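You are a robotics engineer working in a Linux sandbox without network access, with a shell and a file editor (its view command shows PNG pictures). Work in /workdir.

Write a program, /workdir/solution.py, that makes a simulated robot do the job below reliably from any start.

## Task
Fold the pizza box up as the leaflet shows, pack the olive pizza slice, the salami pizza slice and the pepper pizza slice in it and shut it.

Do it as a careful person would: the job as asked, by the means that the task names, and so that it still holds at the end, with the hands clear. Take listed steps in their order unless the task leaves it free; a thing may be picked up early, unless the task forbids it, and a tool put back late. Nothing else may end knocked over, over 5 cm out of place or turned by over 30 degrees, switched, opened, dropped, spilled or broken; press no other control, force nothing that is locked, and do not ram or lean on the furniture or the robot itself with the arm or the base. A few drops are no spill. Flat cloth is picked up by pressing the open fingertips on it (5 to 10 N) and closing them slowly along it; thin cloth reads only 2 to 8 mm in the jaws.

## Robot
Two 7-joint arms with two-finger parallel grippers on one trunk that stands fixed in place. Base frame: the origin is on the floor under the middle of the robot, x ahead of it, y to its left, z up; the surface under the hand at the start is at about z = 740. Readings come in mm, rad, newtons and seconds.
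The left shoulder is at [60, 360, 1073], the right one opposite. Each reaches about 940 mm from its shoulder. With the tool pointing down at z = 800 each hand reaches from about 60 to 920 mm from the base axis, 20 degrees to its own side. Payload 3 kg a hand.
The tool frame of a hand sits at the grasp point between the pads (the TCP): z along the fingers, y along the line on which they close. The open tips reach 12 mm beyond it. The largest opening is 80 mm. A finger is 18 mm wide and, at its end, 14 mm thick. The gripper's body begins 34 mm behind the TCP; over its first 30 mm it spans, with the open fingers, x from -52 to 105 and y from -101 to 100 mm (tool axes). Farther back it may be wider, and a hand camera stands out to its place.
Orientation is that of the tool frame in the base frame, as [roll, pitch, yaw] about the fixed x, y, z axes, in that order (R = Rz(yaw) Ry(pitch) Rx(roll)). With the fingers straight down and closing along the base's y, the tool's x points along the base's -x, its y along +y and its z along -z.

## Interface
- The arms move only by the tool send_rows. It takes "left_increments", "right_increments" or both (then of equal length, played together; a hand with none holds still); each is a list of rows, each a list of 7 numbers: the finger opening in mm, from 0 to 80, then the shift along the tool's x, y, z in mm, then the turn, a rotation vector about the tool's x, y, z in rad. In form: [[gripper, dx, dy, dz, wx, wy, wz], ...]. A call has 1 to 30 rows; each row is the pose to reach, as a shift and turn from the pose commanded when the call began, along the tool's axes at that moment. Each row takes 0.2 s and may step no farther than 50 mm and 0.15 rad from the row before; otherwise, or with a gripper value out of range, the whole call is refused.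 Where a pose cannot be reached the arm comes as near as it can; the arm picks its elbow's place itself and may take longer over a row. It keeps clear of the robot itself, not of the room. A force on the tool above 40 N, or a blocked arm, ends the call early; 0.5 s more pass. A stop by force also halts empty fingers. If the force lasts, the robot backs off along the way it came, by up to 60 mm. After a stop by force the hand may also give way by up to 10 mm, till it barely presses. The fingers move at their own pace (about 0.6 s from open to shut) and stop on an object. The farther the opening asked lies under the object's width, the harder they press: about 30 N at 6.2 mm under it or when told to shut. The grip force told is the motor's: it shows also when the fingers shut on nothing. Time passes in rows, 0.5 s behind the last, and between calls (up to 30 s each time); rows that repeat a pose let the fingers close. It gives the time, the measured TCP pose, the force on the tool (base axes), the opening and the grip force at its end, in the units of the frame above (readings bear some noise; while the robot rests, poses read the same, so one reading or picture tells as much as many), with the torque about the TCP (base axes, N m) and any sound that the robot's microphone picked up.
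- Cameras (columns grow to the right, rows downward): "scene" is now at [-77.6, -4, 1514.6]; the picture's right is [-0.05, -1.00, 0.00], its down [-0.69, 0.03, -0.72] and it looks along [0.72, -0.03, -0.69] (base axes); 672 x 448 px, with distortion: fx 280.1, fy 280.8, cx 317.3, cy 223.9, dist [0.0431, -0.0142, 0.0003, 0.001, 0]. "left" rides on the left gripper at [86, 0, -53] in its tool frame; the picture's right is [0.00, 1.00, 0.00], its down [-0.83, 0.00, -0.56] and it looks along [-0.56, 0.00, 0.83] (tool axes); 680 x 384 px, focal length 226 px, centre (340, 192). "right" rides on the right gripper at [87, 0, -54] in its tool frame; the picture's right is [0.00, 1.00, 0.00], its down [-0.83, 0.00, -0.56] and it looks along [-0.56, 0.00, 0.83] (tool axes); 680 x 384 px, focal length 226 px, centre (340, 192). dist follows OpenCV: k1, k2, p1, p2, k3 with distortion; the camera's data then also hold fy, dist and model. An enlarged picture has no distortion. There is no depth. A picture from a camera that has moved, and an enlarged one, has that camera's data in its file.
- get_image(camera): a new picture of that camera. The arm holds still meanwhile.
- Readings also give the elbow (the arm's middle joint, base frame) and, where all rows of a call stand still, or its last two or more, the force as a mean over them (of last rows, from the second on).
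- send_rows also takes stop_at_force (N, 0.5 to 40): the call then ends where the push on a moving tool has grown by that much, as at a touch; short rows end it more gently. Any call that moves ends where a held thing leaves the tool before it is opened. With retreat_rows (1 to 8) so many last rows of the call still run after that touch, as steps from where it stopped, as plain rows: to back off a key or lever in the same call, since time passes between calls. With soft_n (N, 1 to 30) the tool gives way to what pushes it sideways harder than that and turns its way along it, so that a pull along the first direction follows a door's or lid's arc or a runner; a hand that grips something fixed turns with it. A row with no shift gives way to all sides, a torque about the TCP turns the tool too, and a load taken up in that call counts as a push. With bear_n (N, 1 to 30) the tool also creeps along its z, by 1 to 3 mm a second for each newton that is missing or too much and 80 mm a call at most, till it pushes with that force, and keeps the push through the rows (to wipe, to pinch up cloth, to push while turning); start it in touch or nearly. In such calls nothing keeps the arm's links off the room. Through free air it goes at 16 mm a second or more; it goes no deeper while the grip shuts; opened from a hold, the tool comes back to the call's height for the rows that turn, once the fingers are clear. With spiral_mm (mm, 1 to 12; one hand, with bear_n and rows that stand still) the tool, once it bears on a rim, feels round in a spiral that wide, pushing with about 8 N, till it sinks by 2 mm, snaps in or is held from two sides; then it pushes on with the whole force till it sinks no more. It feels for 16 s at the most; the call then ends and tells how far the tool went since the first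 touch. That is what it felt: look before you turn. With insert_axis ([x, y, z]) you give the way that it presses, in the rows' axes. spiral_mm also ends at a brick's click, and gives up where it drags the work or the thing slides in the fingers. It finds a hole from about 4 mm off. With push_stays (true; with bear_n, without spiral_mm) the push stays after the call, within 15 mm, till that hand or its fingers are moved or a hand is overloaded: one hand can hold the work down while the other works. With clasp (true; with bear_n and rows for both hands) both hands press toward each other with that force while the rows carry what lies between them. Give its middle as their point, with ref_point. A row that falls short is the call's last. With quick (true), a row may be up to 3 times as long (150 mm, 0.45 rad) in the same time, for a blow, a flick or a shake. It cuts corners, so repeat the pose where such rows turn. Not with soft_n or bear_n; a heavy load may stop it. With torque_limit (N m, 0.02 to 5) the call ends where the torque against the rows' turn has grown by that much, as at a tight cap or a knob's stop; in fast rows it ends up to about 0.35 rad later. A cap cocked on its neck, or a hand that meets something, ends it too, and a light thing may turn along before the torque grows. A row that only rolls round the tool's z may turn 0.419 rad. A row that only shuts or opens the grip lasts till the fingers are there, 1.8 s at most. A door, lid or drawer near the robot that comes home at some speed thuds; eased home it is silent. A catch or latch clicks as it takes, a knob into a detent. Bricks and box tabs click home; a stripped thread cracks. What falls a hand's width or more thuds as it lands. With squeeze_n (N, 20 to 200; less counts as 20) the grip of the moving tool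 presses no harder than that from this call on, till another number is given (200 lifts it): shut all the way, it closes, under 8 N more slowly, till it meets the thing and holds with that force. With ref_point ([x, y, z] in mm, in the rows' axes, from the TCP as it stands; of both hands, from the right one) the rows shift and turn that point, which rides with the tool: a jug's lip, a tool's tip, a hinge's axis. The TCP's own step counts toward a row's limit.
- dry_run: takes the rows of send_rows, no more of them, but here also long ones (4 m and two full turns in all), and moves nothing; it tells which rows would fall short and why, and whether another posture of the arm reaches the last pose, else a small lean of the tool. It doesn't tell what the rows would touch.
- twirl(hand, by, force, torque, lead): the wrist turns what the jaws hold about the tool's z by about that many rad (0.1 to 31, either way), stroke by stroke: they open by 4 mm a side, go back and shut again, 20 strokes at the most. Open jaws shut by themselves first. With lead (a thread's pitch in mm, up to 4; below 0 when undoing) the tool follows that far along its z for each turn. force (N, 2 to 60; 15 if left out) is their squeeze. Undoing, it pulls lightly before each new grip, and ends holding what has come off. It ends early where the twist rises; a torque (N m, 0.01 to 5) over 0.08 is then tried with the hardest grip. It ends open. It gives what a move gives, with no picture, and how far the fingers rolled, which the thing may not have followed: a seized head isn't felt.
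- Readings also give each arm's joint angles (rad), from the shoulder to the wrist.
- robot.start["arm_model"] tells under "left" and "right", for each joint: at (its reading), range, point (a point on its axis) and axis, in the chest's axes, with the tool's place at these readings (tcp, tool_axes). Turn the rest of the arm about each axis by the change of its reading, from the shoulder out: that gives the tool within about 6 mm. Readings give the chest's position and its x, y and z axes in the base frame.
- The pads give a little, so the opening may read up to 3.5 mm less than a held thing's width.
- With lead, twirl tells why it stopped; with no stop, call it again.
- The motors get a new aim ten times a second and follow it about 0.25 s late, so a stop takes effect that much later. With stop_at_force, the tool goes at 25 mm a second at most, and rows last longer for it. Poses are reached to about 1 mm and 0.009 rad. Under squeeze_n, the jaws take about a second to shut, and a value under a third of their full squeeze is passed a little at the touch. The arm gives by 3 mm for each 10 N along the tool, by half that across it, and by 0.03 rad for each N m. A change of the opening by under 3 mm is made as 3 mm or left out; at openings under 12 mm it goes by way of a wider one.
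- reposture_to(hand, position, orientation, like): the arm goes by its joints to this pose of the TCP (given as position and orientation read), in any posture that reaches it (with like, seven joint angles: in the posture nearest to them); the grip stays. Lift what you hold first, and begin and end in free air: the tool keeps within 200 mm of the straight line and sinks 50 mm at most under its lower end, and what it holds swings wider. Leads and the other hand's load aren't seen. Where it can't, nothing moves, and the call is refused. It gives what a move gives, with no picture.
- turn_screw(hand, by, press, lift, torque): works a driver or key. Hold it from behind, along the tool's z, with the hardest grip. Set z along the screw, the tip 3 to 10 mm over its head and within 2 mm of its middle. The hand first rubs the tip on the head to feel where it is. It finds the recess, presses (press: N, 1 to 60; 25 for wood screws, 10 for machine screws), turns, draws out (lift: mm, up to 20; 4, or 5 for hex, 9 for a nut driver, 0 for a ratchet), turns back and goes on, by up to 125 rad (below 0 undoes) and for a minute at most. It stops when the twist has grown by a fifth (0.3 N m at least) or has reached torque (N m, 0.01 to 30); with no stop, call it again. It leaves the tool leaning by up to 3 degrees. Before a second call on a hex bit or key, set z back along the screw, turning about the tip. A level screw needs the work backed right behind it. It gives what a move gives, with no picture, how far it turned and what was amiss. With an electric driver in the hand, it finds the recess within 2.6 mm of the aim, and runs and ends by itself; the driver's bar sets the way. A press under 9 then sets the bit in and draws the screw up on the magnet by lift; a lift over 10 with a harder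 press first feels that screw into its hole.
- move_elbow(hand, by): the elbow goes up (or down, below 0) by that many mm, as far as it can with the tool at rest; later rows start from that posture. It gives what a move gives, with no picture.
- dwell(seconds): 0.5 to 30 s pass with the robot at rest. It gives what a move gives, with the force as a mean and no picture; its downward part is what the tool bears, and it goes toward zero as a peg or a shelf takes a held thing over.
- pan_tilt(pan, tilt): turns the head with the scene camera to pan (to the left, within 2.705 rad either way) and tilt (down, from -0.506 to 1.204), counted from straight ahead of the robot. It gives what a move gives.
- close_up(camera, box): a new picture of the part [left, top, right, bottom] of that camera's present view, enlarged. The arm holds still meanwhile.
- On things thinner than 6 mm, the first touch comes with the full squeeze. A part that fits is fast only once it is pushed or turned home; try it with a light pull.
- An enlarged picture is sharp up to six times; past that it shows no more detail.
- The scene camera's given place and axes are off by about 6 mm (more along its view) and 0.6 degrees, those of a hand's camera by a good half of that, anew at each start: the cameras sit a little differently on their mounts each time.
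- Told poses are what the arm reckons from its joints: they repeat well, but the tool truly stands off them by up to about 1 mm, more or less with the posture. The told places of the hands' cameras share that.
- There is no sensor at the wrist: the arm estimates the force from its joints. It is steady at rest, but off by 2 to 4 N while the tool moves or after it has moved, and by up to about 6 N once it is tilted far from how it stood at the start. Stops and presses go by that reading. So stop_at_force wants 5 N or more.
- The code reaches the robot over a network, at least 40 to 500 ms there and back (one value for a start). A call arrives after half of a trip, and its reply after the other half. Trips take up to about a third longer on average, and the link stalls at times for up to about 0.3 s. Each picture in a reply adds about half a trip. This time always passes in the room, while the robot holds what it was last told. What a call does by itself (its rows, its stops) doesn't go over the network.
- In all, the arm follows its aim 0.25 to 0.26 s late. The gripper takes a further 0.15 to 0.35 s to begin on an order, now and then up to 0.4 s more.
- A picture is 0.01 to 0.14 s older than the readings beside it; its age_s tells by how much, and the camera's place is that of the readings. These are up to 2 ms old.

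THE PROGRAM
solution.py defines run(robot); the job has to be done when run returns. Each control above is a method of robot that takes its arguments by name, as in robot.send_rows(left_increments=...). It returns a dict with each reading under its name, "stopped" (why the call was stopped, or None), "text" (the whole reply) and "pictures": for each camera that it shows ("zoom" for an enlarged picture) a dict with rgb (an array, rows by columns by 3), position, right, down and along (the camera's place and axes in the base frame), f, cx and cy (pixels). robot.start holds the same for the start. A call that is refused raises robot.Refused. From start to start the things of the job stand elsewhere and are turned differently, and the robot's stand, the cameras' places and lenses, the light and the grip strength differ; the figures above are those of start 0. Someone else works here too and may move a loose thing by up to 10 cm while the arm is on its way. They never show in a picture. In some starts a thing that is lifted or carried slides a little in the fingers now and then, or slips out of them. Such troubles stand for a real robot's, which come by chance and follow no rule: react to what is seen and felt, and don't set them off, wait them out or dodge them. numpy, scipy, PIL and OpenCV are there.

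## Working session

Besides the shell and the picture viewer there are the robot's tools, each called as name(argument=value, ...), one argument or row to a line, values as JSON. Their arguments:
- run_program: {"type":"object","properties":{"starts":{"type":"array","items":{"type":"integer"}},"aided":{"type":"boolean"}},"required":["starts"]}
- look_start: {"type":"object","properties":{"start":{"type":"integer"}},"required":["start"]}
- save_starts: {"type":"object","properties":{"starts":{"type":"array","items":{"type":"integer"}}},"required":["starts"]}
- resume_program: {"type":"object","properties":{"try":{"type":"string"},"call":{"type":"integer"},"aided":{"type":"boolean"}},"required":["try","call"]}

Start 0 reads:
time_s: 0.0
left_position: [562.9, 255.4, 1060.8]
left_orientation: [-3.141, 0.0, 3.141]
left_ft_force: [0.1, -0.2, 0.1]
left_wrist_torque: [0.03, 0.0, -0.01]
left_finger_gap: 79.9
left_finger_force: 0.1
left_joint angles: [0.126, -0.089, 0.079, 2.203, 0.009, 1.028, 0.201]
left_elbow: [111.8, 347.1, 1395.0]
right_position: [498.3, -161.4, 1054.3]
right_orientation: [3.142, 0.0, 3.141]
right_ft_force: [0.0, 0.0, 0.0]
right_wrist_torque: [0.01, 0.0, 0.0]
right_finger_gap: 79.9
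right_finger_force: 0.1
right_joint angles: [0.326, -0.18, 0.094, 2.318, 0.021, 1.002, 0.41]
right_elbow: [81.0, -344.8, 1399.0]
chest position: [0.0, -0.1, 1073.2]
chest axes: [[1.0, 0.0, 0.0], [0.0, 1.0, 0.0], [0.0, 0.0, 1.0]]
head pan, tilt: [-0.045, 0.766]
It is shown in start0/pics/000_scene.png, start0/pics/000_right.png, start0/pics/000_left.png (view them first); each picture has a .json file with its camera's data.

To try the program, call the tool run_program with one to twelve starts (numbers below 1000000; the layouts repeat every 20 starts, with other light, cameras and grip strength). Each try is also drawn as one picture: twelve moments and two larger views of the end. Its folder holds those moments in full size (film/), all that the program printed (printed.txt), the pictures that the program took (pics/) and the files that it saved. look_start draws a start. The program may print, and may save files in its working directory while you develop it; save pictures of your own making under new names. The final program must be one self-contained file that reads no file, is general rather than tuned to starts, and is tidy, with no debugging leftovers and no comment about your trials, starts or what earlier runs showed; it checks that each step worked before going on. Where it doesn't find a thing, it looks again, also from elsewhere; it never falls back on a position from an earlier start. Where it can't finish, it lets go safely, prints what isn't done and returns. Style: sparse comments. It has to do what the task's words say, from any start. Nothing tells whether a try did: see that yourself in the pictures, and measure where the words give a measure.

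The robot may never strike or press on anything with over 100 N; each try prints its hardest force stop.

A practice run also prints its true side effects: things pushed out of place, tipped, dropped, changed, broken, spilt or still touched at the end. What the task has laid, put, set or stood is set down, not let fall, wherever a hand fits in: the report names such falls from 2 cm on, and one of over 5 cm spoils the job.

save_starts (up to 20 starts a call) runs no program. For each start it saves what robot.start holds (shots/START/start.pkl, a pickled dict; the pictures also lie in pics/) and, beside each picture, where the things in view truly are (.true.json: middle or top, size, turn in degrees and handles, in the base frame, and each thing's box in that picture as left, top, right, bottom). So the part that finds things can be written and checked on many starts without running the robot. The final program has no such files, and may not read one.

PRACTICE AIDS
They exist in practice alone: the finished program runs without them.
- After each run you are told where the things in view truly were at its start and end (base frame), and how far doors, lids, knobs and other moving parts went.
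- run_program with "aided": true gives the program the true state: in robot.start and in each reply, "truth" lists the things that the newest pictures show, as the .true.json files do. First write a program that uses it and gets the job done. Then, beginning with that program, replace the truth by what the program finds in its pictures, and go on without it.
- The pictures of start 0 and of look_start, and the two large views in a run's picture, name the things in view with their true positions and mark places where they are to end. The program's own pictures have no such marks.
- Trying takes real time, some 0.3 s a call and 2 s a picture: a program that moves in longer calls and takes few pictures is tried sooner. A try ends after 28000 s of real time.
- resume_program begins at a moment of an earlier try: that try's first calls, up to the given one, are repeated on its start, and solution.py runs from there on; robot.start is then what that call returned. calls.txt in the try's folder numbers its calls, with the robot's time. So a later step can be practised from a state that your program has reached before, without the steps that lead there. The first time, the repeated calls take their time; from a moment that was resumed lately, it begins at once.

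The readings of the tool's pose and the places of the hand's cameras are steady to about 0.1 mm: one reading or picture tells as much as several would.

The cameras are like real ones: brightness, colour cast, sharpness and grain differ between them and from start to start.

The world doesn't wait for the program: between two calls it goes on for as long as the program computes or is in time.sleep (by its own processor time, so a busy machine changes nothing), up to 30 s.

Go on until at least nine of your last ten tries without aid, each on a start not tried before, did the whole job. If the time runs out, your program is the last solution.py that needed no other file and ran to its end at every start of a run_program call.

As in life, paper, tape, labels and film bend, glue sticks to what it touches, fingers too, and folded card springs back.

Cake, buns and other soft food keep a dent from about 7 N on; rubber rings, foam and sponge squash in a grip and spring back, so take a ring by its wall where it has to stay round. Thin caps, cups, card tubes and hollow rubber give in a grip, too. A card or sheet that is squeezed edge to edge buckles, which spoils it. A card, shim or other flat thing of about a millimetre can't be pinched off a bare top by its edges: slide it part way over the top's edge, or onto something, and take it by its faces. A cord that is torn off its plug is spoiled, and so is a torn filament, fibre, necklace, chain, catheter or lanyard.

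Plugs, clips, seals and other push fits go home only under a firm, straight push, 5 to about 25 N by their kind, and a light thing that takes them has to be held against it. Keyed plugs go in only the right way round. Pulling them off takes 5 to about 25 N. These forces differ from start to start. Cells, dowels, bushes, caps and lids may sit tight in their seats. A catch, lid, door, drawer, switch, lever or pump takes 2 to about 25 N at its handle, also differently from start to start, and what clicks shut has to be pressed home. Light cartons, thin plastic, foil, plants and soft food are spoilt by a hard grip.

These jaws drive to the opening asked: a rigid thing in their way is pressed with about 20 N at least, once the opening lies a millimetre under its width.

```bash
cd /workdir; ls -laR . | head -50; cat start0/pics/*.json; nproc; free -g; python3 -V; python3 -c "import cv2, numpy, scipy; print(cv2.__version__, numpy.__version__, scipy.__version__)"
```

```text
.:
total 16
drwxr-xr-x  4 agent agent 4096 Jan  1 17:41 .
drwxr-xr-x 22 root  root  4096 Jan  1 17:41 ..
drwxr-xr-x  2 agent agent 4096 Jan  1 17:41 pics
drwxr-xr-x  3 agent agent 4096 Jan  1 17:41 start0

./pics:
total 8
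drwxr-xr-x 2 agent agent 4096 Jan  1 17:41 .
drwxr-xr-x 4 agent agent 4096 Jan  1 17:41 ..

./start0:
total 12
drwxr-xr-x 3 agent agent 4096 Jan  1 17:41 .
drwxr-xr-x 4 agent agent 4096 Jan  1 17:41 ..
drwxr-xr-x 2 agent agent 4096 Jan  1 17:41 pics

./start0/pics:
total 1260
drwxr-xr-x 2 agent agent   4096 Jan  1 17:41 .
drwxr-xr-x 3 agent agent   4096 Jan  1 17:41 ..
-rw-r--r-- 1 agent agent    192 Jan  1  1970 000_left.json
-rw-r--r-- 1 agent agent 382954 Jan  1  1970 000_left.png
-rw-r--r-- 1 agent agent    195 Jan  1  1970 000_right.json
-rw-r--r-- 1 agent agent 365367 Jan  1  1970 000_right.png
-rw-r--r-- 1 agent agent    272 Jan  1  1970 000_scene.json
-rw-r--r-- 1 agent agent 513560 Jan  1  1970 000_scene.png
{"position": [476.0, 255.0, 1113.7], "right": [-0.0011, 1.0, 0.001], "down": [0.8259, 0.0003, 0.5637], "along": [0.5637, 0.0014, -0.8259], "f": 226.3, "cx": 340.0, "cy": 192.0, "age_s": 0.038}{"position": [411.3, -161.3, 1107.6], "right": [-0.0003, 1.0, 0.0017], "down": [0.8262, -0.0007, 0.5635], "along": [0.5635, 0.0015, -0.8262], "f": 226.3, "cx": 340.0, "cy": 192.0, "age_s": 0.026}{"position": [-77.6, -4.0, 1514.6], "right": [-0.046, -0.9989, 0.0], "down": [-0.6924, 0.0319, -0.7208], "along": [0.7201, -0.0332, -0.6931], "f": 280.1, "cx": 317.3, "cy": 223.9, "fy": 280.8, "dist": [0.0431, -0.0142, 0.0003, 0.001, 0], "model": "radial", "age_s": 0.045}2
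               total        used        free      shared  buff/cache   available
Mem:               3           0           3           0           0           3
Swap:              0           0           0
Python 3.13.15
4.12.0 2.3.5 1.16.1
```

View /workdir/start0/pics/000_scene.png

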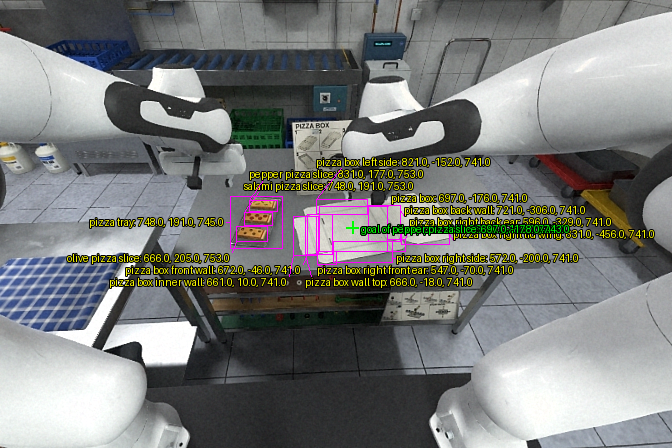

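View /workdir/start0/pics/000_right.png

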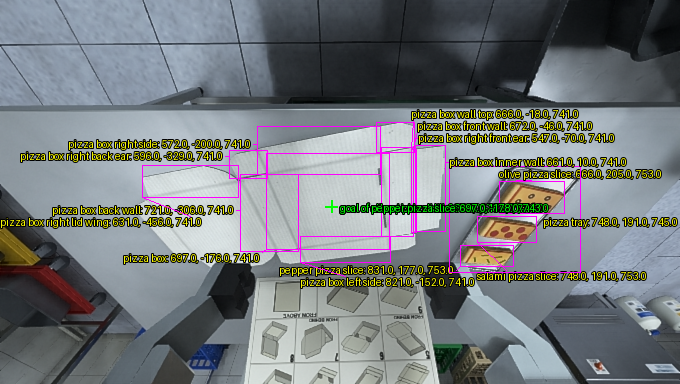

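View /workdir/start0/pics/000_left.png

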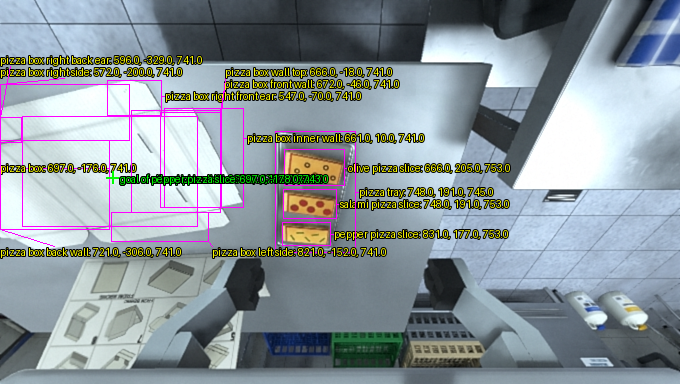

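save_starts(
  starts=[0,1,2,3,4,5,6,7,8,9,10,11,12,13,14,15,16,17,18,19],
)

```text
shots/0: start.pkl, pics/000_scene.true.json, pics/000_right.true.json, pics/000_left.true.json
shots/1: start.pkl, pics/000_scene.true.json, pics/000_right.true.json, pics/000_left.true.json
shots/2: start.pkl, pics/000_scene.true.json, pics/000_right.true.json, pics/000_left.true.json
shots/3: start.pkl, pics/000_scene.true.json, pics/000_right.true.json, pics/000_left.true.json
shots/4: start.pkl, pics/000_scene.true.json, pics/000_right.true.json, pics/000_left.true.json
shots/5: start.pkl, pics/000_scene.true.json, pics/000_right.true.json, pics/000_left.true.json
shots/6: start.pkl, pics/000_scene.true.json, pics/000_right.true.json, pics/000_left.true.json
shots/7: start.pkl, pics/000_scene.true.json, pics/000_right.true.json, pics/000_left.true.json
shots/8: start.pkl, pics/000_scene.true.json, pics/000_right.true.json, pics/000_left.true.json
shots/9: start.pkl, pics/000_scene.true.json, pics/000_right.true.json, pics/000_left.true.json
shots/10: start.pkl, pics/000_scene.true.json, pics/000_right.true.json, pics/000_left.true.json
shots/11: start.pkl, pics/000_scene.true.json, pics/000_right.true.json, pics/000_left.true.json
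shots/12: start.pkl, pics/000_scene.true.json, pics/000_right.true.json, pics/000_left.true.json
shots/13: start.pkl, pics/000_scene.true.json, pics/000_right.true.json, pics/000_left.true.json
shots/14: start.pkl, pics/000_scene.true.json, pics/000_right.true.json, pics/000_left.true.json
shots/15: start.pkl, pics/000_scene.true.json, pics/000_right.true.json, pics/000_left.true.json
shots/16: start.pkl, pics/000_scene.true.json, pics/000_right.true.json, pics/000_left.true.json
shots/17: start.pkl, pics/000_scene.true.json, pics/000_right.true.json, pics/000_left.true.json
shots/18: start.pkl, pics/000_scene.true.json, pics/000_right.true.json, pics/000_left.true.json
shots/19: start.pkl, pics/000_scene.true.json, pics/000_right.true.json, pics/000_left.true.json
```

```bash
cd /workdir; ls -R shots | head -30; cat shots/0/pics/*scene*.true.json; python3 -c "
import pickle
s=pickle.load(open('shots/0/start.pkl','rb'))
for k,v in s.items():
    if k=='pictures':
        for c,p in v.items(): print(c,{a:(b if a!='rgb' else b.shape) for a,b in p.items()})
    else: print(k,v)
"
```

```text
shots:
0
1
10
11
12
13
14
15
16
17
18
19
2
3
4
5
6
7
8
9

shots/0:
pics
start.pkl

shots/0/pics:
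000_left.json
000_left.png
000_left.true.json
{"time_s": 0.0, "things": [{"name": "pizza box", "centre": [697.0, -176.0, 741.0], "size": [203.0, 213.0, 3.0], "yaw": -169.0, "tilt": 0, "foot_top_z": [740.0, 743.0], "box": [319, 206, 387, 251]}, {"name": "olive pizza slice", "centre": [666.0, 205.0, 753.0], "size": [104.0, 48.0, 17.0], "yaw": -103.0, "tilt": 0, "foot_top_z": [744.0, 761.0], "box": [236, 226, 267, 241]}, {"name": "pizza box inside", "top": [697.0, -178.0, 743.0], "size": [176.0, 176.0], "yaw": -169.0}, {"name": "salami pizza slice", "centre": [748.0, 191.0, 753.0], "size": [104.0, 48.0, 17.0], "yaw": -100.0, "tilt": 0, "foot_top_z": [744.0, 761.0], "box": [244, 212, 272, 225]}, {"name": "pepper pizza slice", "centre": [831.0, 177.0, 753.0], "size": [104.0, 48.0, 17.0], "yaw": -97.0, "tilt": 0, "foot_top_z": [744.0, 761.0], "box": [249, 200, 277, 211]}, {"name": "pizza box right side", "centre": [572.0, -200.0, 741.0], "moves": "turns", "axis": [-0.19, 0.98, 0.0], "pivot": [597.0, -195.0, 741.0], "now": 0.0, "shut_open": [90.0, 0.0], "box": [333, 241, 392, 262]}, {"name": "pizza box right front ear", "centre": [547.0, -70.0, 741.0], "handles": [[547.0, -47.0, 741.0]], "moves": "turns", "axis": [0.98, 0.19, 0.0], "pivot": [552.0, -99.0, 741.0], "now": -0.0, "shut_open": [90.0, 0.0], "box": [317, 251, 336, 264]}, {"name": "pizza box right back ear", "centre": [596.0, -329.0, 741.0], "handles": [[605.0, -350.0, 741.0]], "moves": "turns", "axis": [-0.98, -0.19, 0.0], "pivot": [590.0, -301.0, 741.0], "now": 0.0, "shut_open": [90.0, 0.0], "box": [387, 239, 405, 251]}, {"name": "pizza tray", "centre": [748.0, 191.0, 745.0], "size": [135.0, 280.0, 10.0], "yaw": -100.0, "tilt": 0, "foot_top_z": [740.0, 750.0], "box": [230, 196, 282, 248]}, {"name": "pizza box front wall",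 "centre": [672.0, -46.0, 741.0], "moves": "turns", "axis": [0.98, 0.19, 0.0], "pivot": [677.0, -71.0, 741.0], "now": -0.0, "shut_open": [90.0, 0.0], "box": [307, 214, 332, 254]}, {"name": "pizza box wall top", "centre": [666.0, -18.0, 741.0], "moves": "turns", "axis": [0.98, 0.19, 0.0], "pivot": [667.0, -21.0, 741.0], "now": -0.0, "shut_open": [90.0, 0.0], "box": [305, 216, 318, 254]}, {"name": "pizza box inner wall", "centre": [661.0, 10.0, 741.0], "handles": [[658.0, 27.0, 741.0]], "moves": "turns", "axis": [0.98, 0.19, 0.0], "pivot": [666.0, -15.0, 741.0], "now": 0.0, "shut_open": [90.0, 0.0], "box": [293, 216, 316, 255]}, {"name": "pizza box back wall", "centre": [721.0, -306.0, 741.0], "moves": "turns", "axis": [-0.98, -0.19, 0.0], "pivot": [717.0, -281.0, 741.0], "now": -0.0, "shut_open": [90.0, 0.0], "box": [368, 205, 400, 241]}, {"name": "pizza box right lid wing", "centre": [631.0, -456.0, 741.0], "handles": [[618.0, -470.0, 741.0]], "moves": "turns", "axis": [-0.19, 0.98, 0.0], "pivot": [650.0, -449.0, 741.0], "now": 0.0, "shut_open": [90.0, 0.0], "box": [401, 230, 449, 244]}, {"name": "pizza box left side", "centre": [821.0, -152.0, 741.0], "moves": "turns", "axis": [0.19, -0.98, 0.0], "pivot": [796.0, -157.0, 741.0], "now": 0.0, "shut_open": [90.0, 0.0], "box": [316, 199, 367, 214]}]}stopped None
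text time_s: 0.0
left_position: [562.9, 255.4, 1060.8]
left_orientation: [-3.141, 0.0, 3.141]
left_ft_force: [0.1, -0.2, 0.1]
left_wrist_torque: [0.03, 0.0, -0.01]
left_finger_gap: 79.9
left_finger_force: 0.1
left_joint angles: [0.126, -0.089, 0.079, 2.203, 0.009, 1.028, 0.201]
left_elbow: [111.8, 347.1, 1395.0]
right_position: [498.3, -161.4, 1054.3]
right_orientation: [3.142, 0.0, 3.141]
right_ft_force: [0.0, 0.0, 0.0]
right_wrist_torque: [0.01, 0.0, 0.0]
right_finger_gap: 79.9
right_finger_force: 0.1
right_joint angles: [0.326, -0.18, 0.094, 2.318, 0.021, 1.002, 0.41]
right_elbow: [81.0, -344.8, 1399.0]
chest position: [0.0, -0.1, 1073.2]
chest axes: [[1.0, 0.0, 0.0], [0.0, 1.0, 0.0], [0.0, 0.0, 1.0]]
head pan, tilt: [-0.045, 0.766]
time_s 0.0
left_position [562.9, 255.4, 1060.8]
left_orientation [-3.141, 0.0, 3.141]
left_ft_force [0.1, -0.2, 0.1]
left_wrist_torque [0.03, 0.0, -0.01]
left_finger_gap 79.9
left_finger_force 0.1
left_joint angles [0.126, -0.089, 0.079, 2.203, 0.009, 1.028, 0.201]
left_elbow [111.8, 347.1, 1395.0]
right_position [498.3, -161.4, 1054.3]
right_orientation [3.142, 0.0, 3.141]
right_ft_force [0.0, 0.0, 0.0]
right_wrist_torque [0.01, 0.0, 0.0]
right_finger_gap 79.9
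right_finger_force 0.1
right_joint angles [0.326, -0.18, 0.094, 2.318, 0.021, 1.002, 0.41]
right_elbow [81.0, -344.8, 1399.0]
chest position [0.0, -0.1, 1073.2]
chest axes [[1.0, 0.0, 0.0], [0.0, 1.0, 0.0], [0.0, 0.0, 1.0]]
head pan, tilt [-0.045, 0.766]
scene {'position': array([ -77.6,   -4. , 1514.6]), 'right': array([-0.046 , -0.9989,  0.    ]), 'down': array([-0.6924,  0.0319, -0.7208]), 'along': array([ 0.7201, -0.0332, -0.6931]), 'f': 280.1, 'cx': 317.3, 'cy': 223.9, 'fy': 280.8, 'dist': array([ 0.0431, -0.0142,  0.0003,  0.001 ,  0.    ]), 'model': 'radial', 'age_s': 0.045, 'rgb': (448, 672, 3)}
right {'position': array([ 411.3, -161.3, 1107.6]), 'right': array([-3.0e-04,  1.0e+00,  1.7e-03]), 'down': array([ 8.262e-01, -7.000e-04,  5.635e-01]), 'along': array([ 0.5635,  0.0015, -0.8262]), 'f': 226.3, 'cx': 340.0, 'cy': 192.0, 'age_s': 0.026, 'rgb': (384, 680, 3)}
left {'position': array([ 476. ,  255. , 1113.7]), 'right': array([-0.0011,  1.    ,  0.001 ]), 'down': array([8.259e-01, 3.000e-04, 5.637e-01]), 'along': array([ 0.5637,  0.0014, -0.8259]), 'f': 226.3, 'cx': 340.0, 'cy': 192.0, 'age_s': 0.038, 'rgb': (384, 680, 3)}
arm_model {'left': {'at': [0.12549, -0.08971, 0.07837, 2.20208, 0.00803, 1.02817, 0.19984], 'range': [[-2.86234, 2.86234], [-1.72788, 1.72788], [-2.86234, 2.86234], [0.10472, 3.03687], [-2.86234, 2.86234], [-0.57596, 3.12414], [-3.64774, 2.07694]], 'point': [[60.0, 360.0, 0.0], [60.0, 360.0, 0.0], [31.9, 363.5, 314.7], [112.4, 346.9, 322.1], [476.4, 272.6, 194.8], [476.4, 272.6, 194.8], [562.7, 255.2, 87.8]], 'axis': [[0.0, 0.0, -1.0], [0.1252, 0.9921, 0.0], [0.0889, -0.0112, -0.996], [0.2022, 0.9793, 0.007], [-0.8398, 0.1697, 0.5157], [0.1982, 0.9802, 0.0002], [-0.0009, 0.0, 1.0]], 'slides': [False, False, False, False, False, False, False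], 'tcp': [562.8, 255.2, -12.2], 'tool_axes': [[-1.0, -0.0004, -0.0008], [-0.0004, 1.0, 0.0], [0.0009, 0.0, -1.0]]}, 'right': {'at': [0.32707, -0.17907, 0.09512, 2.31797, 0.02025, 1.00147, 0.41033], 'range': [[-2.86234, 2.86234], [-1.72788, 1.72788], [-2.86234, 2.86234], [0.10472, 3.03687], [-2.86234, 2.86234], [-0.57596, 3.12414], [-3.64774, 2.07694]], 'point': [[60.0, -360.0, 0.0], [60.0, -360.0, 0.0], [6.7, -378.1, 310.9], [80.7, -344.7, 325.6], [417.5, -196.6, 188.3], [417.5, -196.6, 188.3], [498.3, -161.5, 81.3]], 'axis': [[0.0, 0.0, 1.0], [-0.3213, 0.947, 0.0], [-0.1687, -0.0572, 0.984], [-0.4083, 0.9127, -0.0169], [0.7728, 0.3357, -0.5385], [-0.3984, 0.9172, 0.0002], [0.0005, 0.0004, -1.0]], 'slides': [False, False, False, False, False, False, False], 'tcp': [498.4, -161.4, -18.7], 'tool_axes': [[-1.0, 0.0005, -0.0005], [0.0005, 1.0, 0.0004], [0.0005, 0.0004, -1.0]]}}
```

```bash
cd /workdir; cat > lay.py <<'E'
import json,pickle,glob
for s in range(20):
    T={}
    for f in sorted(glob.glob(f'shots/{s}/pics/*.true.json')):
        for t in json.load(open(f))['things']: T[t['name']]=t
    st=pickle.load(open(f'shots/{s}/start.pkl','rb'))
    def g(n):
        t=T.get(n)
        return (t['centre'],t['size'],t['yaw']) if t else None
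    print(s,g('pizza box'),'tray',g('pizza tray'), 'L',st['left_position'],'R',st['right_position'], st['chest position'])
    print('    ',[ (n.split()[0],g(n)) for n in T if 'slice' in n], [n for n in T if 'pizza box' not in n and 'slice' not in n and 'tray' not in n])
E
python3 lay.py; python3 - <<'E'
import json,glob
T={}
for f in sorted(glob.glob(f'/workdir/shots/0/pics/*.true.json')):
    for t in json.load(open(f))['things']: T[t['name']]=t
print(list(T))
E
python3 - <<'E'
from PIL import Image
W=Image.new('RGB',(4*500,5*300))
for s in range(20):
    im=Image.open(f'/workdir/shots/{s}/pics/000_scene.png').crop((186,110,486,290)).resize((500,300),Image.LANCZOS)
    W.paste(im,((s%4)*500,(s//4)*300))
W.save('/workdir/m.png')
E
```

```text
0 ([697.0, -176.0, 741.0], [203.0, 213.0, 3.0], -169.0) tray ([748.0, 191.0, 745.0], [135.0, 280.0, 10.0], -100.0) L [562.9, 255.4, 1060.8] R [498.3, -161.4, 1054.3] [0.0, -0.1, 1073.2]
     [('olive', ([666.0, 205.0, 753.0], [104.0, 48.0, 17.0], -103.0)), ('salami', ([748.0, 191.0, 753.0], [104.0, 48.0, 17.0], -100.0)), ('pepper', ([831.0, 177.0, 753.0], [104.0, 48.0, 17.0], -97.0))] []
1 ([719.0, -122.0, 741.0], [203.0, 213.0, 3.0], -176.0) tray None L [534.8, 324.1, 1044.5] R [613.2, -159.5, 1054.3] [0.0, -0.0, 1073.0]
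     [('olive', ([859.0, 281.0, 753.0], [104.0, 48.0, 17.0], 123.0)), ('salami', ([791.0, 232.0, 753.0], [104.0, 48.0, 17.0], 126.0)), ('pepper', ([723.0, 183.0, 753.0], [104.0, 48.0, 17.0], 129.0))] []
2 ([661.0, -41.0, 741.0], [203.0, 213.0, 3.0], 162.0) tray ([826.0, 395.0, 745.0], [135.0, 280.0, 10.0], 149.0) L [517.9, 419.6, 976.0] R [610.3, -162.7, 1060.0] [0.2, 0.2, 1072.8]
     [('olive', ([870.0, 467.0, 753.0], [104.0, 48.0, 17.0], 146.0)), ('salami', ([826.0, 395.0, 753.0], [104.0, 48.0, 17.0], 149.0)), ('pepper', ([782.0, 323.0, 753.0], [104.0, 48.0, 17.0], 152.0))] []
3 ([677.0, 12.0, 741.0], [203.0, 213.0, 3.0], 164.0) tray ([689.0, 342.0, 745.0], [135.0, 280.0, 10.0], 70.0) L [453.7, 313.7, 1012.9] R [527.2, -117.4, 987.0] [0.0, 0.1, 1073.0]
     [('olive', ([768.0, 314.0, 753.0], [104.0, 48.0, 17.0], 67.0)), ('salami', ([689.0, 342.0, 753.0], [104.0, 48.0, 17.0], 70.0)), ('pepper', ([610.0, 371.0, 753.0], [104.0, 48.0, 17.0], 73.0))] []
4 ([702.0, -37.0, 741.0], [203.0, 213.0, 3.0], 172.0) tray None L [293.0, 709.2, 1027.1] R [577.5, -146.0, 1017.3] [-0.1, 0.1, 1073.1]
     [('olive', ([778.0, 302.0, 753.0], [104.0, 48.0, 17.0], 3.0)), ('salami', ([769.0, 385.0, 753.0], [104.0, 48.0, 17.0], 6.0)), ('pepper', ([760.0, 469.0, 753.0], [104.0, 48.0, 17.0], 9.0))] ['tea towel']
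5 ([653.0, 34.0, 741.0], [203.0, 213.0, 3.0], -174.0) tray None L [465.3, 314.5, 1002.0] R [550.4, -113.8, 1003.3] [-0.0, -0.1, 1072.8]
     [('olive', ([787.0, 383.0, 753.0], [104.0, 48.0, 17.0], -137.0)), ('salami', ([848.0, 325.0, 753.0], [104.0, 48.0, 17.0], -134.0)), ('pepper', ([908.0, 267.0, 753.0], [104.0, 48.0, 17.0], -131.0))] []
6 ([692.0, -152.0, 741.0], [203.0, 213.0, 3.0], 162.0) tray ([684.0, 234.0, 745.0], [135.0, 280.0, 10.0], 180.0) L [602.8, 281.1, 1061.5] R [560.4, -209.3, 994.4] [0.1, 0.1, 1072.9]
     [('olive', ([685.0, 318.0, 753.0], [104.0, 48.0, 17.0], 177.0)), ('salami', ([684.0, 234.0, 753.0], [104.0, 48.0, 17.0], 180.0)), ('pepper', ([684.0, 150.0, 753.0], [104.0, 48.0, 17.0], -177.0))] []
7 ([659.0, -110.0, 741.0], [203.0, 213.0, 3.0], -162.0) tray ([810.0, 222.0, 745.0], [135.0, 280.0, 10.0], 122.0) L [542.5, 285.1, 1066.2] R [549.5, -229.1, 1064.1] [-0.1, 0.1, 1072.9]
     [('olive', ([881.0, 267.0, 753.0], [104.0, 48.0, 17.0], 119.0)), ('salami', ([810.0, 222.0, 753.0], [104.0, 48.0, 17.0], 122.0)), ('pepper', ([739.0, 177.0, 753.0], [104.0, 48.0, 17.0], 125.0))] []
8 ([622.0, -98.0, 741.0], [203.0, 213.0, 3.0], -180.0) tray None L [498.0, 256.3, 1059.0] R [646.5, -225.3, 977.1] [-0.1, -0.1, 1072.9]
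     [('olive', ([824.0, 225.0, 753.0], [104.0, 48.0, 17.0], 82.0)), ('salami', ([740.0, 232.0, 753.0], [104.0, 48.0, 17.0], 85.0)), ('pepper', ([656.0, 240.0, 753.0], [104.0, 48.0, 17.0], 88.0))] []
9 ([663.0, -140.0, 741.0], [203.0, 213.0, 3.0], 162.0) tray ([723.0, 176.0, 745.0], [135.0, 280.0, 10.0], 97.0) L [497.4, 285.4, 1048.9] R [602.2, -293.8, 1023.7] [0.1, 0.3, 1073.1]
     [('olive', ([806.0, 185.0, 753.0], [104.0, 48.0, 17.0], 94.0)), ('salami', ([723.0, 176.0, 753.0], [104.0, 48.0, 17.0], 97.0)), ('pepper', ([639.0, 166.0, 753.0], [104.0, 48.0, 17.0], 100.0))] []
10 ([692.0, -29.0, 741.0], [203.0, 213.0, 3.0], 165.0) tray ([692.0, 395.0, 745.0], [135.0, 280.0, 10.0], 170.0) L [507.1, 365.4, 1036.4] R [619.6, -152.4, 976.4] [-0.1, -0.1, 1073.0]
     [('olive', ([707.0, 477.0, 753.0], [104.0, 48.0, 17.0], 167.0)), ('salami', ([692.0, 395.0, 753.0], [104.0, 48.0, 17.0], 170.0)), ('pepper', ([677.0, 312.0, 753.0], [104.0, 48.0, 17.0], 173.0))] []
11 ([711.0, -108.0, 741.0], [203.0, 213.0, 3.0], 179.0) tray ([671.0, 234.0, 745.0], [135.0, 280.0, 10.0], 76.0) L [560.3, 306.4, 1052.2] R [634.1, -224.0, 1045.7] [0.0, 0.0, 1073.0]
     [('olive', ([753.0, 215.0, 753.0], [104.0, 48.0, 17.0], 73.0)), ('salami', ([671.0, 234.0, 753.0], [104.0, 48.0, 17.0], 76.0)), ('pepper', ([589.0, 254.0, 753.0], [104.0, 48.0, 17.0], 79.0))] []
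12 ([678.0, -199.0, 741.0], [203.0, 213.0, 3.0], 171.0) tray ([697.0, 208.0, 745.0], [135.0, 280.0, 10.0], 106.0) L [504.3, 201.3, 1025.7] R [613.2, -308.7, 999.5] [-0.0, 0.1, 1072.9]
     [('olive', ([778.0, 232.0, 753.0], [104.0, 48.0, 17.0], 103.0)), ('salami', ([697.0, 208.0, 753.0], [104.0, 48.0, 17.0], 106.0)), ('pepper', ([616.0, 185.0, 753.0], [104.0, 48.0, 17.0], 109.0))] []
13 ([705.0, -113.0, 741.0], [203.0, 213.0, 3.0], 173.0) tray ([731.0, 218.0, 745.0], [135.0, 280.0, 10.0], -95.0) L [503.5, 264.3, 1032.4] R [520.7, -123.9, 1008.2] [-0.2, -0.0, 1072.9]
     [('olive', ([647.0, 225.0, 753.0], [104.0, 48.0, 17.0], -98.0)), ('salami', ([731.0, 218.0, 753.0], [104.0, 48.0, 17.0], -95.0)), ('pepper', ([814.0, 210.0, 753.0], [104.0, 48.0, 17.0], -92.0))] []
14 ([655.0, -6.0, 741.0], [203.0, 213.0, 3.0], 171.0) tray ([700.0, 339.0, 745.0], [135.0, 280.0, 10.0], -96.0) L [527.1, 387.8, 987.0] R [640.0, -136.8, 1023.3] [0.1, -0.1, 1073.0]
     [('olive', ([616.0, 348.0, 753.0], [104.0, 48.0, 17.0], -99.0)), ('salami', ([700.0, 339.0, 753.0], [104.0, 48.0, 17.0], -96.0)), ('pepper', ([783.0, 331.0, 753.0], [104.0, 48.0, 17.0], -93.0))] []
15 ([637.0, -25.0, 741.0], [203.0, 213.0, 3.0], 180.0) tray None L [544.9, 374.1, 1010.1] R [532.0, -161.2, 975.6] [-0.1, -0.0, 1073.0]
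     [('olive', ([870.0, 259.0, 753.0], [104.0, 48.0, 17.0], 64.0)), ('salami', ([792.0, 292.0, 753.0], [104.0, 48.0, 17.0], 67.0)), ('pepper', ([715.0, 324.0, 753.0], [104.0, 48.0, 17.0], 70.0))] []
16 ([724.0, -25.0, 741.0], [203.0, 213.0, 3.0], -178.0) tray ([768.0, 316.0, 745.0], [135.0, 280.0, 10.0], -126.0) L [494.6, 399.4, 1080.3] R [518.0, -100.1, 1050.8] [-0.0, 0.0, 1073.1]
     [('olive', ([699.0, 365.0, 753.0], [104.0, 48.0, 17.0], -129.0)), ('salami', ([768.0, 316.0, 753.0], [104.0, 48.0, 17.0], -126.0)), ('pepper', ([836.0, 267.0, 753.0], [104.0, 48.0, 17.0], -123.0))] []
17 ([706.0, 4.0, 741.0], [203.0, 213.0, 3.0], -175.0) tray ([798.0, 329.0, 745.0], [135.0, 280.0, 10.0], -139.0) L [564.3, 373.5, 984.8] R [512.2, -62.8, 976.9] [-0.1, -0.0, 1073.1]
     [('olive', ([743.0, 392.0, 753.0], [104.0, 48.0, 17.0], -142.0)), ('salami', ([798.0, 329.0, 753.0], [104.0, 48.0, 17.0], -139.0)), ('pepper', ([853.0, 265.0, 753.0], [104.0, 48.0, 17.0], -136.0))] []
18 ([661.0, -192.0, 741.0], [203.0, 213.0, 3.0], -180.0) tray ([759.0, 176.0, 745.0], [135.0, 280.0, 10.0], 102.0) L [595.7, 281.6, 1004.2] R [571.9, -251.2, 1009.6] [0.0, 0.1, 1073.0]
     [('olive', ([841.0, 194.0, 753.0], [104.0, 48.0, 17.0], 99.0)), ('salami', ([759.0, 176.0, 753.0], [104.0, 48.0, 17.0], 102.0)), ('pepper', ([677.0, 158.0, 753.0], [104.0, 48.0, 17.0], 105.0))] []
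19 ([646.0, -117.0, 741.0], [203.0, 213.0, 3.0], 171.0) tray ([703.0, 282.0, 745.0], [135.0, 280.0, 10.0], 123.0) L [476.9, 383.2, 1003.0] R [682.4, -136.5, 1039.1] [-0.1, 0.0, 1072.9]
     [('olive', ([773.0, 328.0, 753.0], [104.0, 48.0, 17.0], 120.0)), ('salami', ([703.0, 282.0, 753.0], [104.0, 48.0, 17.0], 123.0)), ('pepper', ([633.0, 235.0, 753.0], [104.0, 48.0, 17.0], 126.0))] []
['pizza box', 'olive pizza slice', 'pizza box inside', 'salami pizza slice', 'pepper pizza slice', 'pizza box right side', 'pizza box right front ear', 'pizza box right back ear', 'pizza tray', 'pizza box front wall', 'pizza box wall top', 'pizza box inner wall', 'pizza box back wall', 'pizza box right lid wing', 'pizza box left side']
```

View /workdir/m.png

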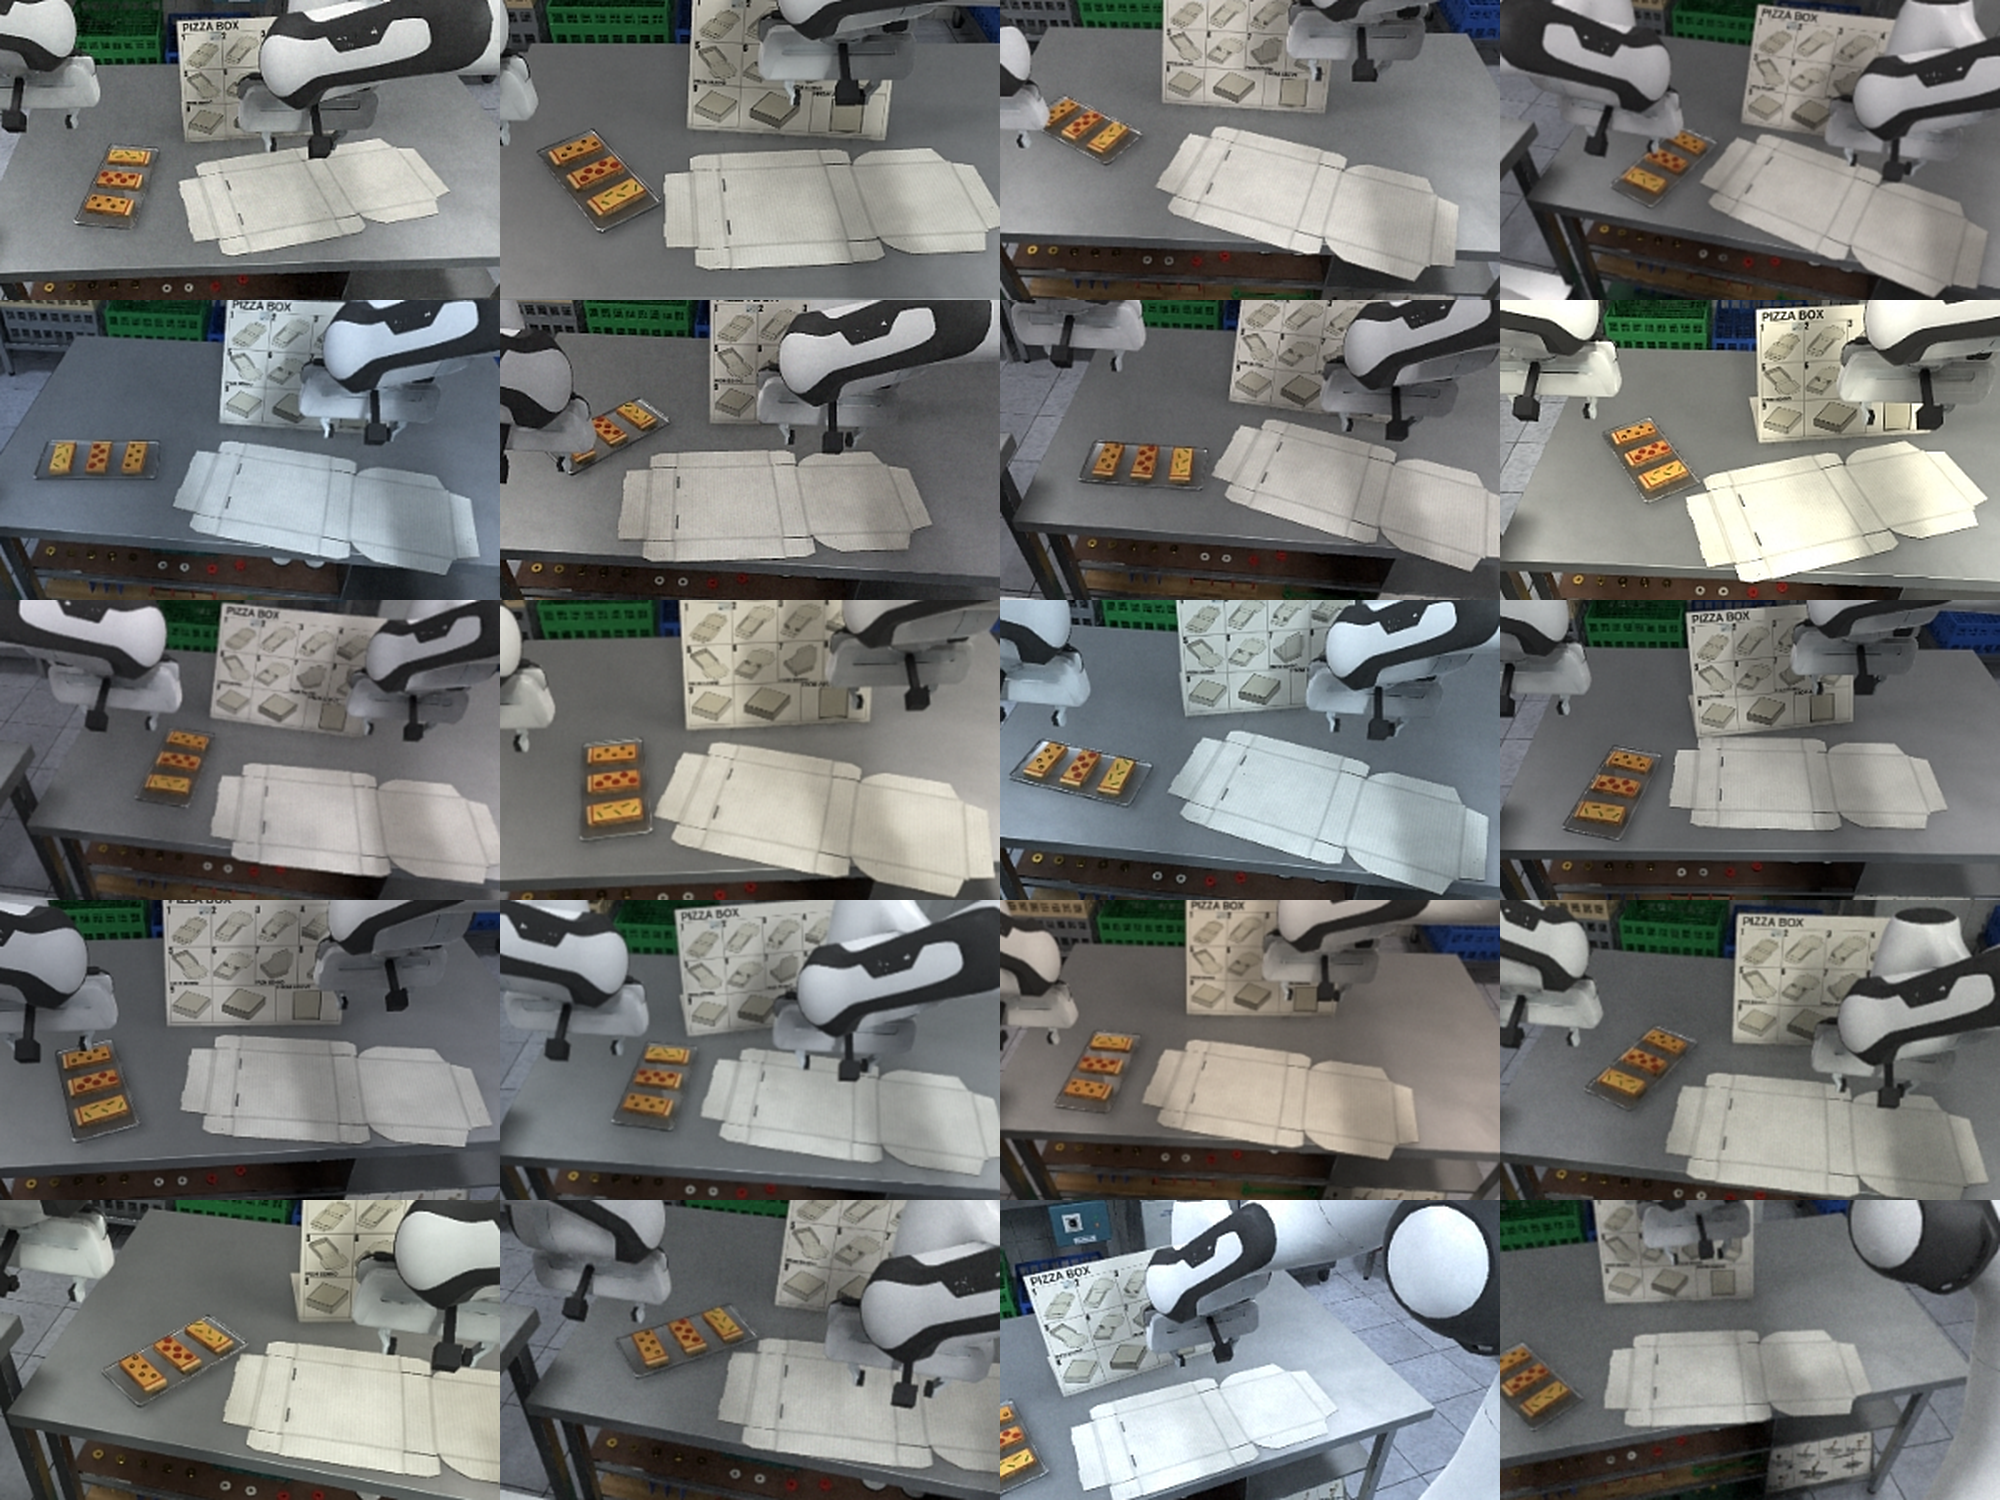

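```bash
cd /workdir; python3 - <<'E'
import json,glob
for s in [9,2,15,18]:
    T={}
    for f in sorted(glob.glob(f'/workdir/shots/{s}/pics/*.true.json')):
        for t in json.load(open(f))['things']: T[t['name']]=t
    print(s,list(T))
    if s in (15,18):
        for t in T.values(): 
            t.pop('box',None); print('  ',t)
E
cat > solution.py <<'E'
import numpy as np
from PIL import Image
from scipy.spatial.transform import Rotation as Rot

def save(r,name,cam='zoom'):
    Image.fromarray(r['pictures'][cam]['rgb']).save(name+'.png')

def run(robot):
    s=robot.start
    print(s.get('truth'))
    r=robot.send_rows(right_increments=[[80,10*i,-10*i,0,0,0,0] for i in range(1,21)])
    print(r['text']); print(list(r), list(r['pictures']))
    r=robot.get_image(camera='scene'); save(r,'scene','scene')
    r=robot.close_up(camera='scene',box=[280,95,430,195]); save(r,'leaf')
    print(r['text'],{k:v for k,v in r['pictures']['zoom'].items() if k!='rgb'}, r['pictures']['zoom']['rgb'].shape)
    r=robot.close_up(camera='scene',box=[270,180,490,290]); save(r,'blank')
    r=robot.close_up(camera='scene',box=[270,185,380,260]); save(r,'blank2')
    r=robot.close_up(camera='scene',box=[370,195,480,280]); save(r,'blank3')
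E
```

```text
9 ['pizza box', 'olive pizza slice', 'pizza box inside', 'salami pizza slice', 'pepper pizza slice', 'pizza box back wall', 'pizza box lid', 'pizza box right back ear', 'pizza box left back ear', 'pizza box right lid wing', 'pizza box left lid wing', 'pizza box right side', 'pizza box left side', 'pizza box lid flap', 'pizza tray', 'pizza box front wall']
2 ['pizza box', 'olive pizza slice', 'pizza box inside', 'salami pizza slice', 'pepper pizza slice', 'pizza box back wall', 'pizza box right back ear', 'pizza box lid', 'pizza box left back ear', 'pizza box right lid wing', 'pizza box right side', 'pizza box left lid wing', 'pizza box left side', 'pizza box right front ear', 'pizza tray', 'pizza box lid flap']
15 ['pizza box', 'olive pizza slice', 'pizza box inside', 'salami pizza slice', 'pepper pizza slice', 'pizza box right back ear', 'pizza box back wall', 'pizza box right lid wing', 'pizza box right side', 'pizza box lid', 'pizza box left back ear', 'pizza box left lid wing', 'pizza box inner wall', 'pizza box lid flap', 'pizza box left side', 'pizza box right front ear']
   {'name': 'pizza box', 'centre': [637.0, -25.0, 741.0], 'size': [203.0, 213.0, 3.0], 'yaw': 180.0, 'tilt': 0, 'foot_top_z': [740.0, 743.0]}
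   {'name': 'olive pizza slice', 'centre': [870.0, 259.0, 753.0], 'size': [104.0, 48.0, 17.0], 'yaw': 64.0, 'tilt': 0, 'foot_top_z': [744.0, 761.0]}
   {'name': 'pizza box inside', 'top': [637.0, -26.0, 743.0], 'size': [176.0, 176.0], 'yaw': 180.0}
   {'name': 'salami pizza slice', 'centre': [792.0, 292.0, 753.0], 'size': [104.0, 48.0, 17.0], 'yaw': 67.0, 'tilt': 0, 'foot_top_z': [744.0, 761.0]}
   {'name': 'pepper pizza slice', 'centre': [715.0, 324.0, 753.0], 'size': [104.0, 48.0, 17.0], 'yaw': 70.0, 'tilt': 0, 'foot_top_z': [744.0, 761.0]}
   {'name': 'pizza box right back ear', 'centre': [509.0, -156.0, 741.0], 'handles': [[513.0, -178.0, 741.0]], 'moves': 'turns', 'axis': [-1.0, 0.0, 0.0], 'pivot': [509.0, -127.0, 741.0], 'now': 0.0, 'shut_open': [90.0, 0.0]}
   {'name': 'pizza box back wall', 'centre': [636.0, -157.0, 741.0], 'moves': 'turns', 'axis': [-1.0, 0.0, 0.0], 'pivot': [636.0, -131.0, 741.0], 'now': -0.0, 'shut_open': [90.0, 0.0]}
   {'name': 'pizza box right lid wing', 'centre': [519.0, -287.0, 741.0], 'handles': [[504.0, -299.0, 741.0]], 'moves': 'turns', 'axis': [0.0, 1.0, 0.0], 'pivot': [539.0, -284.0, 741.0], 'now': 0.0, 'shut_open': [90.0, 0.0]}
   {'name': 'pizza box right side', 'centre': [509.0, -24.0, 741.0], 'moves': 'turns', 'axis': [0.0, 1.0, 0.0], 'pivot': [535.0, -24.0, 741.0], 'now': -0.0, 'shut_open': [90.0, 0.0]}
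   {'name': 'pizza box lid', 'centre': [636.0, -284.0, 741.0], 'moves': 'turns', 'axis': [-1.0, 0.0, 0.0], 'pivot': [636.0, -182.0, 741.0], 'now': 0.0, 'shut_open': [90.0, 0.0]}
   {'name': 'pizza box left back ear', 'centre': [763.0, -157.0, 741.0], 'handles': [[753.0, -179.0, 741.0]], 'moves': 'turns', 'axis': [-1.0, 0.0, 0.0], 'pivot': [764.0, -128.0, 741.0], 'now': 0.0, 'shut_open': [90.0, 0.0]}
   {'name': 'pizza box left lid wing', 'centre': [753.0, -288.0, 741.0], 'handles': [[768.0, -299.0, 741.0]], 'moves': 'turns', 'axis': [0.0, -1.0, 0.0], 'pivot': [733.0, -284.0, 741.0], 'now': 0.0, 'shut_open': [90.0, 0.0]}
   {'name': 'pizza box inner wall', 'centre': [637.0, 165.0, 741.0], 'handles': [[637.0, 182.0, 741.0]], 'moves': 'turns', 'axis': [1.0, 0.0, 0.0], 'pivot': [637.0, 140.0, 741.0], 'now': 0.0, 'shut_open': [90.0, 0.0]}
   {'name': 'pizza box lid flap', 'centre': [636.0, -406.0, 741.0], 'handles': [[635.0, -420.0, 741.0]], 'moves': 'turns', 'axis': [-1.0, 0.0, 0.0], 'pivot': [636.0, -385.0, 741.0], 'now': 0.0, 'shut_open': [90.0, 0.0]}
   {'name': 'pizza box left side', 'centre': [764.0, -25.0, 741.0], 'moves': 'turns', 'axis': [0.0, -1.0, 0.0], 'pivot': [738.0, -25.0, 741.0], 'now': 0.0, 'shut_open': [90.0, 0.0]}
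   {'name': 'pizza box right front ear', 'centre': [510.0, 108.0, 741.0], 'handles': [[514.0, 131.0, 741.0]], 'moves': 'turns', 'axis': [1.0, 0.0, 0.0], 'pivot': [509.0, 79.0, 741.0], 'now': -0.0, 'shut_open': [90.0, 0.0]}
18 ['pizza box', 'olive pizza slice', 'pizza box inside', 'salami pizza slice', 'pepper pizza slice', 'pizza box right side', 'pizza box right back ear', 'pizza box back wall', 'pizza tray', 'pizza box right front ear', 'pizza box right lid wing', 'pizza box front wall', 'pizza box lid', 'pizza box left side', 'pizza box left back ear', 'pizza box wall top']
   {'name': 'pizza box', 'centre': [661.0, -192.0, 741.0], 'size': [203.0, 213.0, 3.0], 'yaw': -180.0, 'tilt': 0, 'foot_top_z': [740.0, 743.0]}
   {'name': 'olive pizza slice', 'centre': [841.0, 194.0, 753.0], 'size': [104.0, 48.0, 17.0], 'yaw': 99.0, 'tilt': 0, 'foot_top_z': [744.0, 761.0]}
   {'name': 'pizza box inside', 'top': [661.0, -194.0, 743.0], 'size': [176.0, 176.0], 'yaw': -180.0}
   {'name': 'salami pizza slice', 'centre': [759.0, 176.0, 753.0], 'size': [104.0, 48.0, 17.0], 'yaw': 102.0, 'tilt': 0, 'foot_top_z': [744.0, 761.0]}
   {'name': 'pepper pizza slice', 'centre': [677.0, 158.0, 753.0], 'size': [104.0, 48.0, 17.0], 'yaw': 105.0, 'tilt': 0, 'foot_top_z': [744.0, 761.0]}
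   {'name': 'pizza box right side', 'centre': [533.0, -192.0, 741.0], 'moves': 'turns', 'axis': [0.0, 1.0, 0.0], 'pivot': [559.0, -192.0, 741.0], 'now': 0.0, 'shut_open': [90.0, 0.0]}
   {'name': 'pizza box right back ear', 'centre': [534.0, -324.0, 741.0], 'handles': [[538.0, -346.0, 741.0]], 'moves': 'turns', 'axis': [-1.0, 0.0, 0.0], 'pivot': [533.0, -296.0, 741.0], 'now': 0.0, 'shut_open': [90.0, 0.0]}
   {'name': 'pizza box back wall', 'centre': [661.0, -325.0, 741.0], 'moves': 'turns', 'axis': [-1.0, 0.0, 0.0], 'pivot': [661.0, -299.0, 741.0], 'now': -0.0, 'shut_open': [90.0, 0.0]}
   {'name': 'pizza tray', 'centre': [759.0, 176.0, 745.0], 'size': [135.0, 280.0, 10.0], 'yaw': 102.0, 'tilt': 0, 'foot_top_z': [740.0, 750.0]}
   {'name': 'pizza box right front ear', 'centre': [533.0, -60.0, 741.0], 'handles': [[538.0, -37.0, 741.0]], 'moves': 'turns', 'axis': [1.0, 0.0, 0.0], 'pivot': [533.0, -89.0, 741.0], 'now': -0.0, 'shut_open': [90.0, 0.0]}
   {'name': 'pizza box right lid wing', 'centre': [543.0, -455.0, 741.0], 'handles': [[529.0, -467.0, 741.0]], 'moves': 'turns', 'axis': [0.0, 1.0, 0.0], 'pivot': [564.0, -452.0, 741.0], 'now': 0.0, 'shut_open': [90.0, 0.0]}
   {'name': 'pizza box front wall', 'centre': [660.0, -60.0, 741.0], 'moves': 'turns', 'axis': [1.0, 0.0, 0.0], 'pivot': [661.0, -86.0, 741.0], 'now': -0.0, 'shut_open': [90.0, 0.0]}
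   {'name': 'pizza box lid', 'centre': [661.0, -452.0, 741.0], 'moves': 'turns', 'axis': [-1.0, 0.0, 0.0], 'pivot': [661.0, -350.0, 741.0], 'now': 0.0, 'shut_open': [90.0, 0.0]}
   {'name': 'pizza box left side', 'centre': [788.0, -192.0, 741.0], 'moves': 'turns', 'axis': [0.0, -1.0, 0.0], 'pivot': [762.0, -192.0, 741.0], 'now': 0.0, 'shut_open': [90.0, 0.0]}
   {'name': 'pizza box left back ear', 'centre': [788.0, -324.0, 741.0], 'handles': [[777.0, -346.0, 741.0]], 'moves': 'turns', 'axis': [-1.0, 0.0, 0.0], 'pivot': [788.0, -295.0, 741.0], 'now': 0.0, 'shut_open': [90.0, 0.0]}
   {'name': 'pizza box wall top', 'centre': [660.0, -31.0, 741.0], 'moves': 'turns', 'axis': [1.0, 0.0, 0.0], 'pivot': [660.0, -35.0, 741.0], 'now': -0.0, 'shut_open': [90.0, 0.0]}
```

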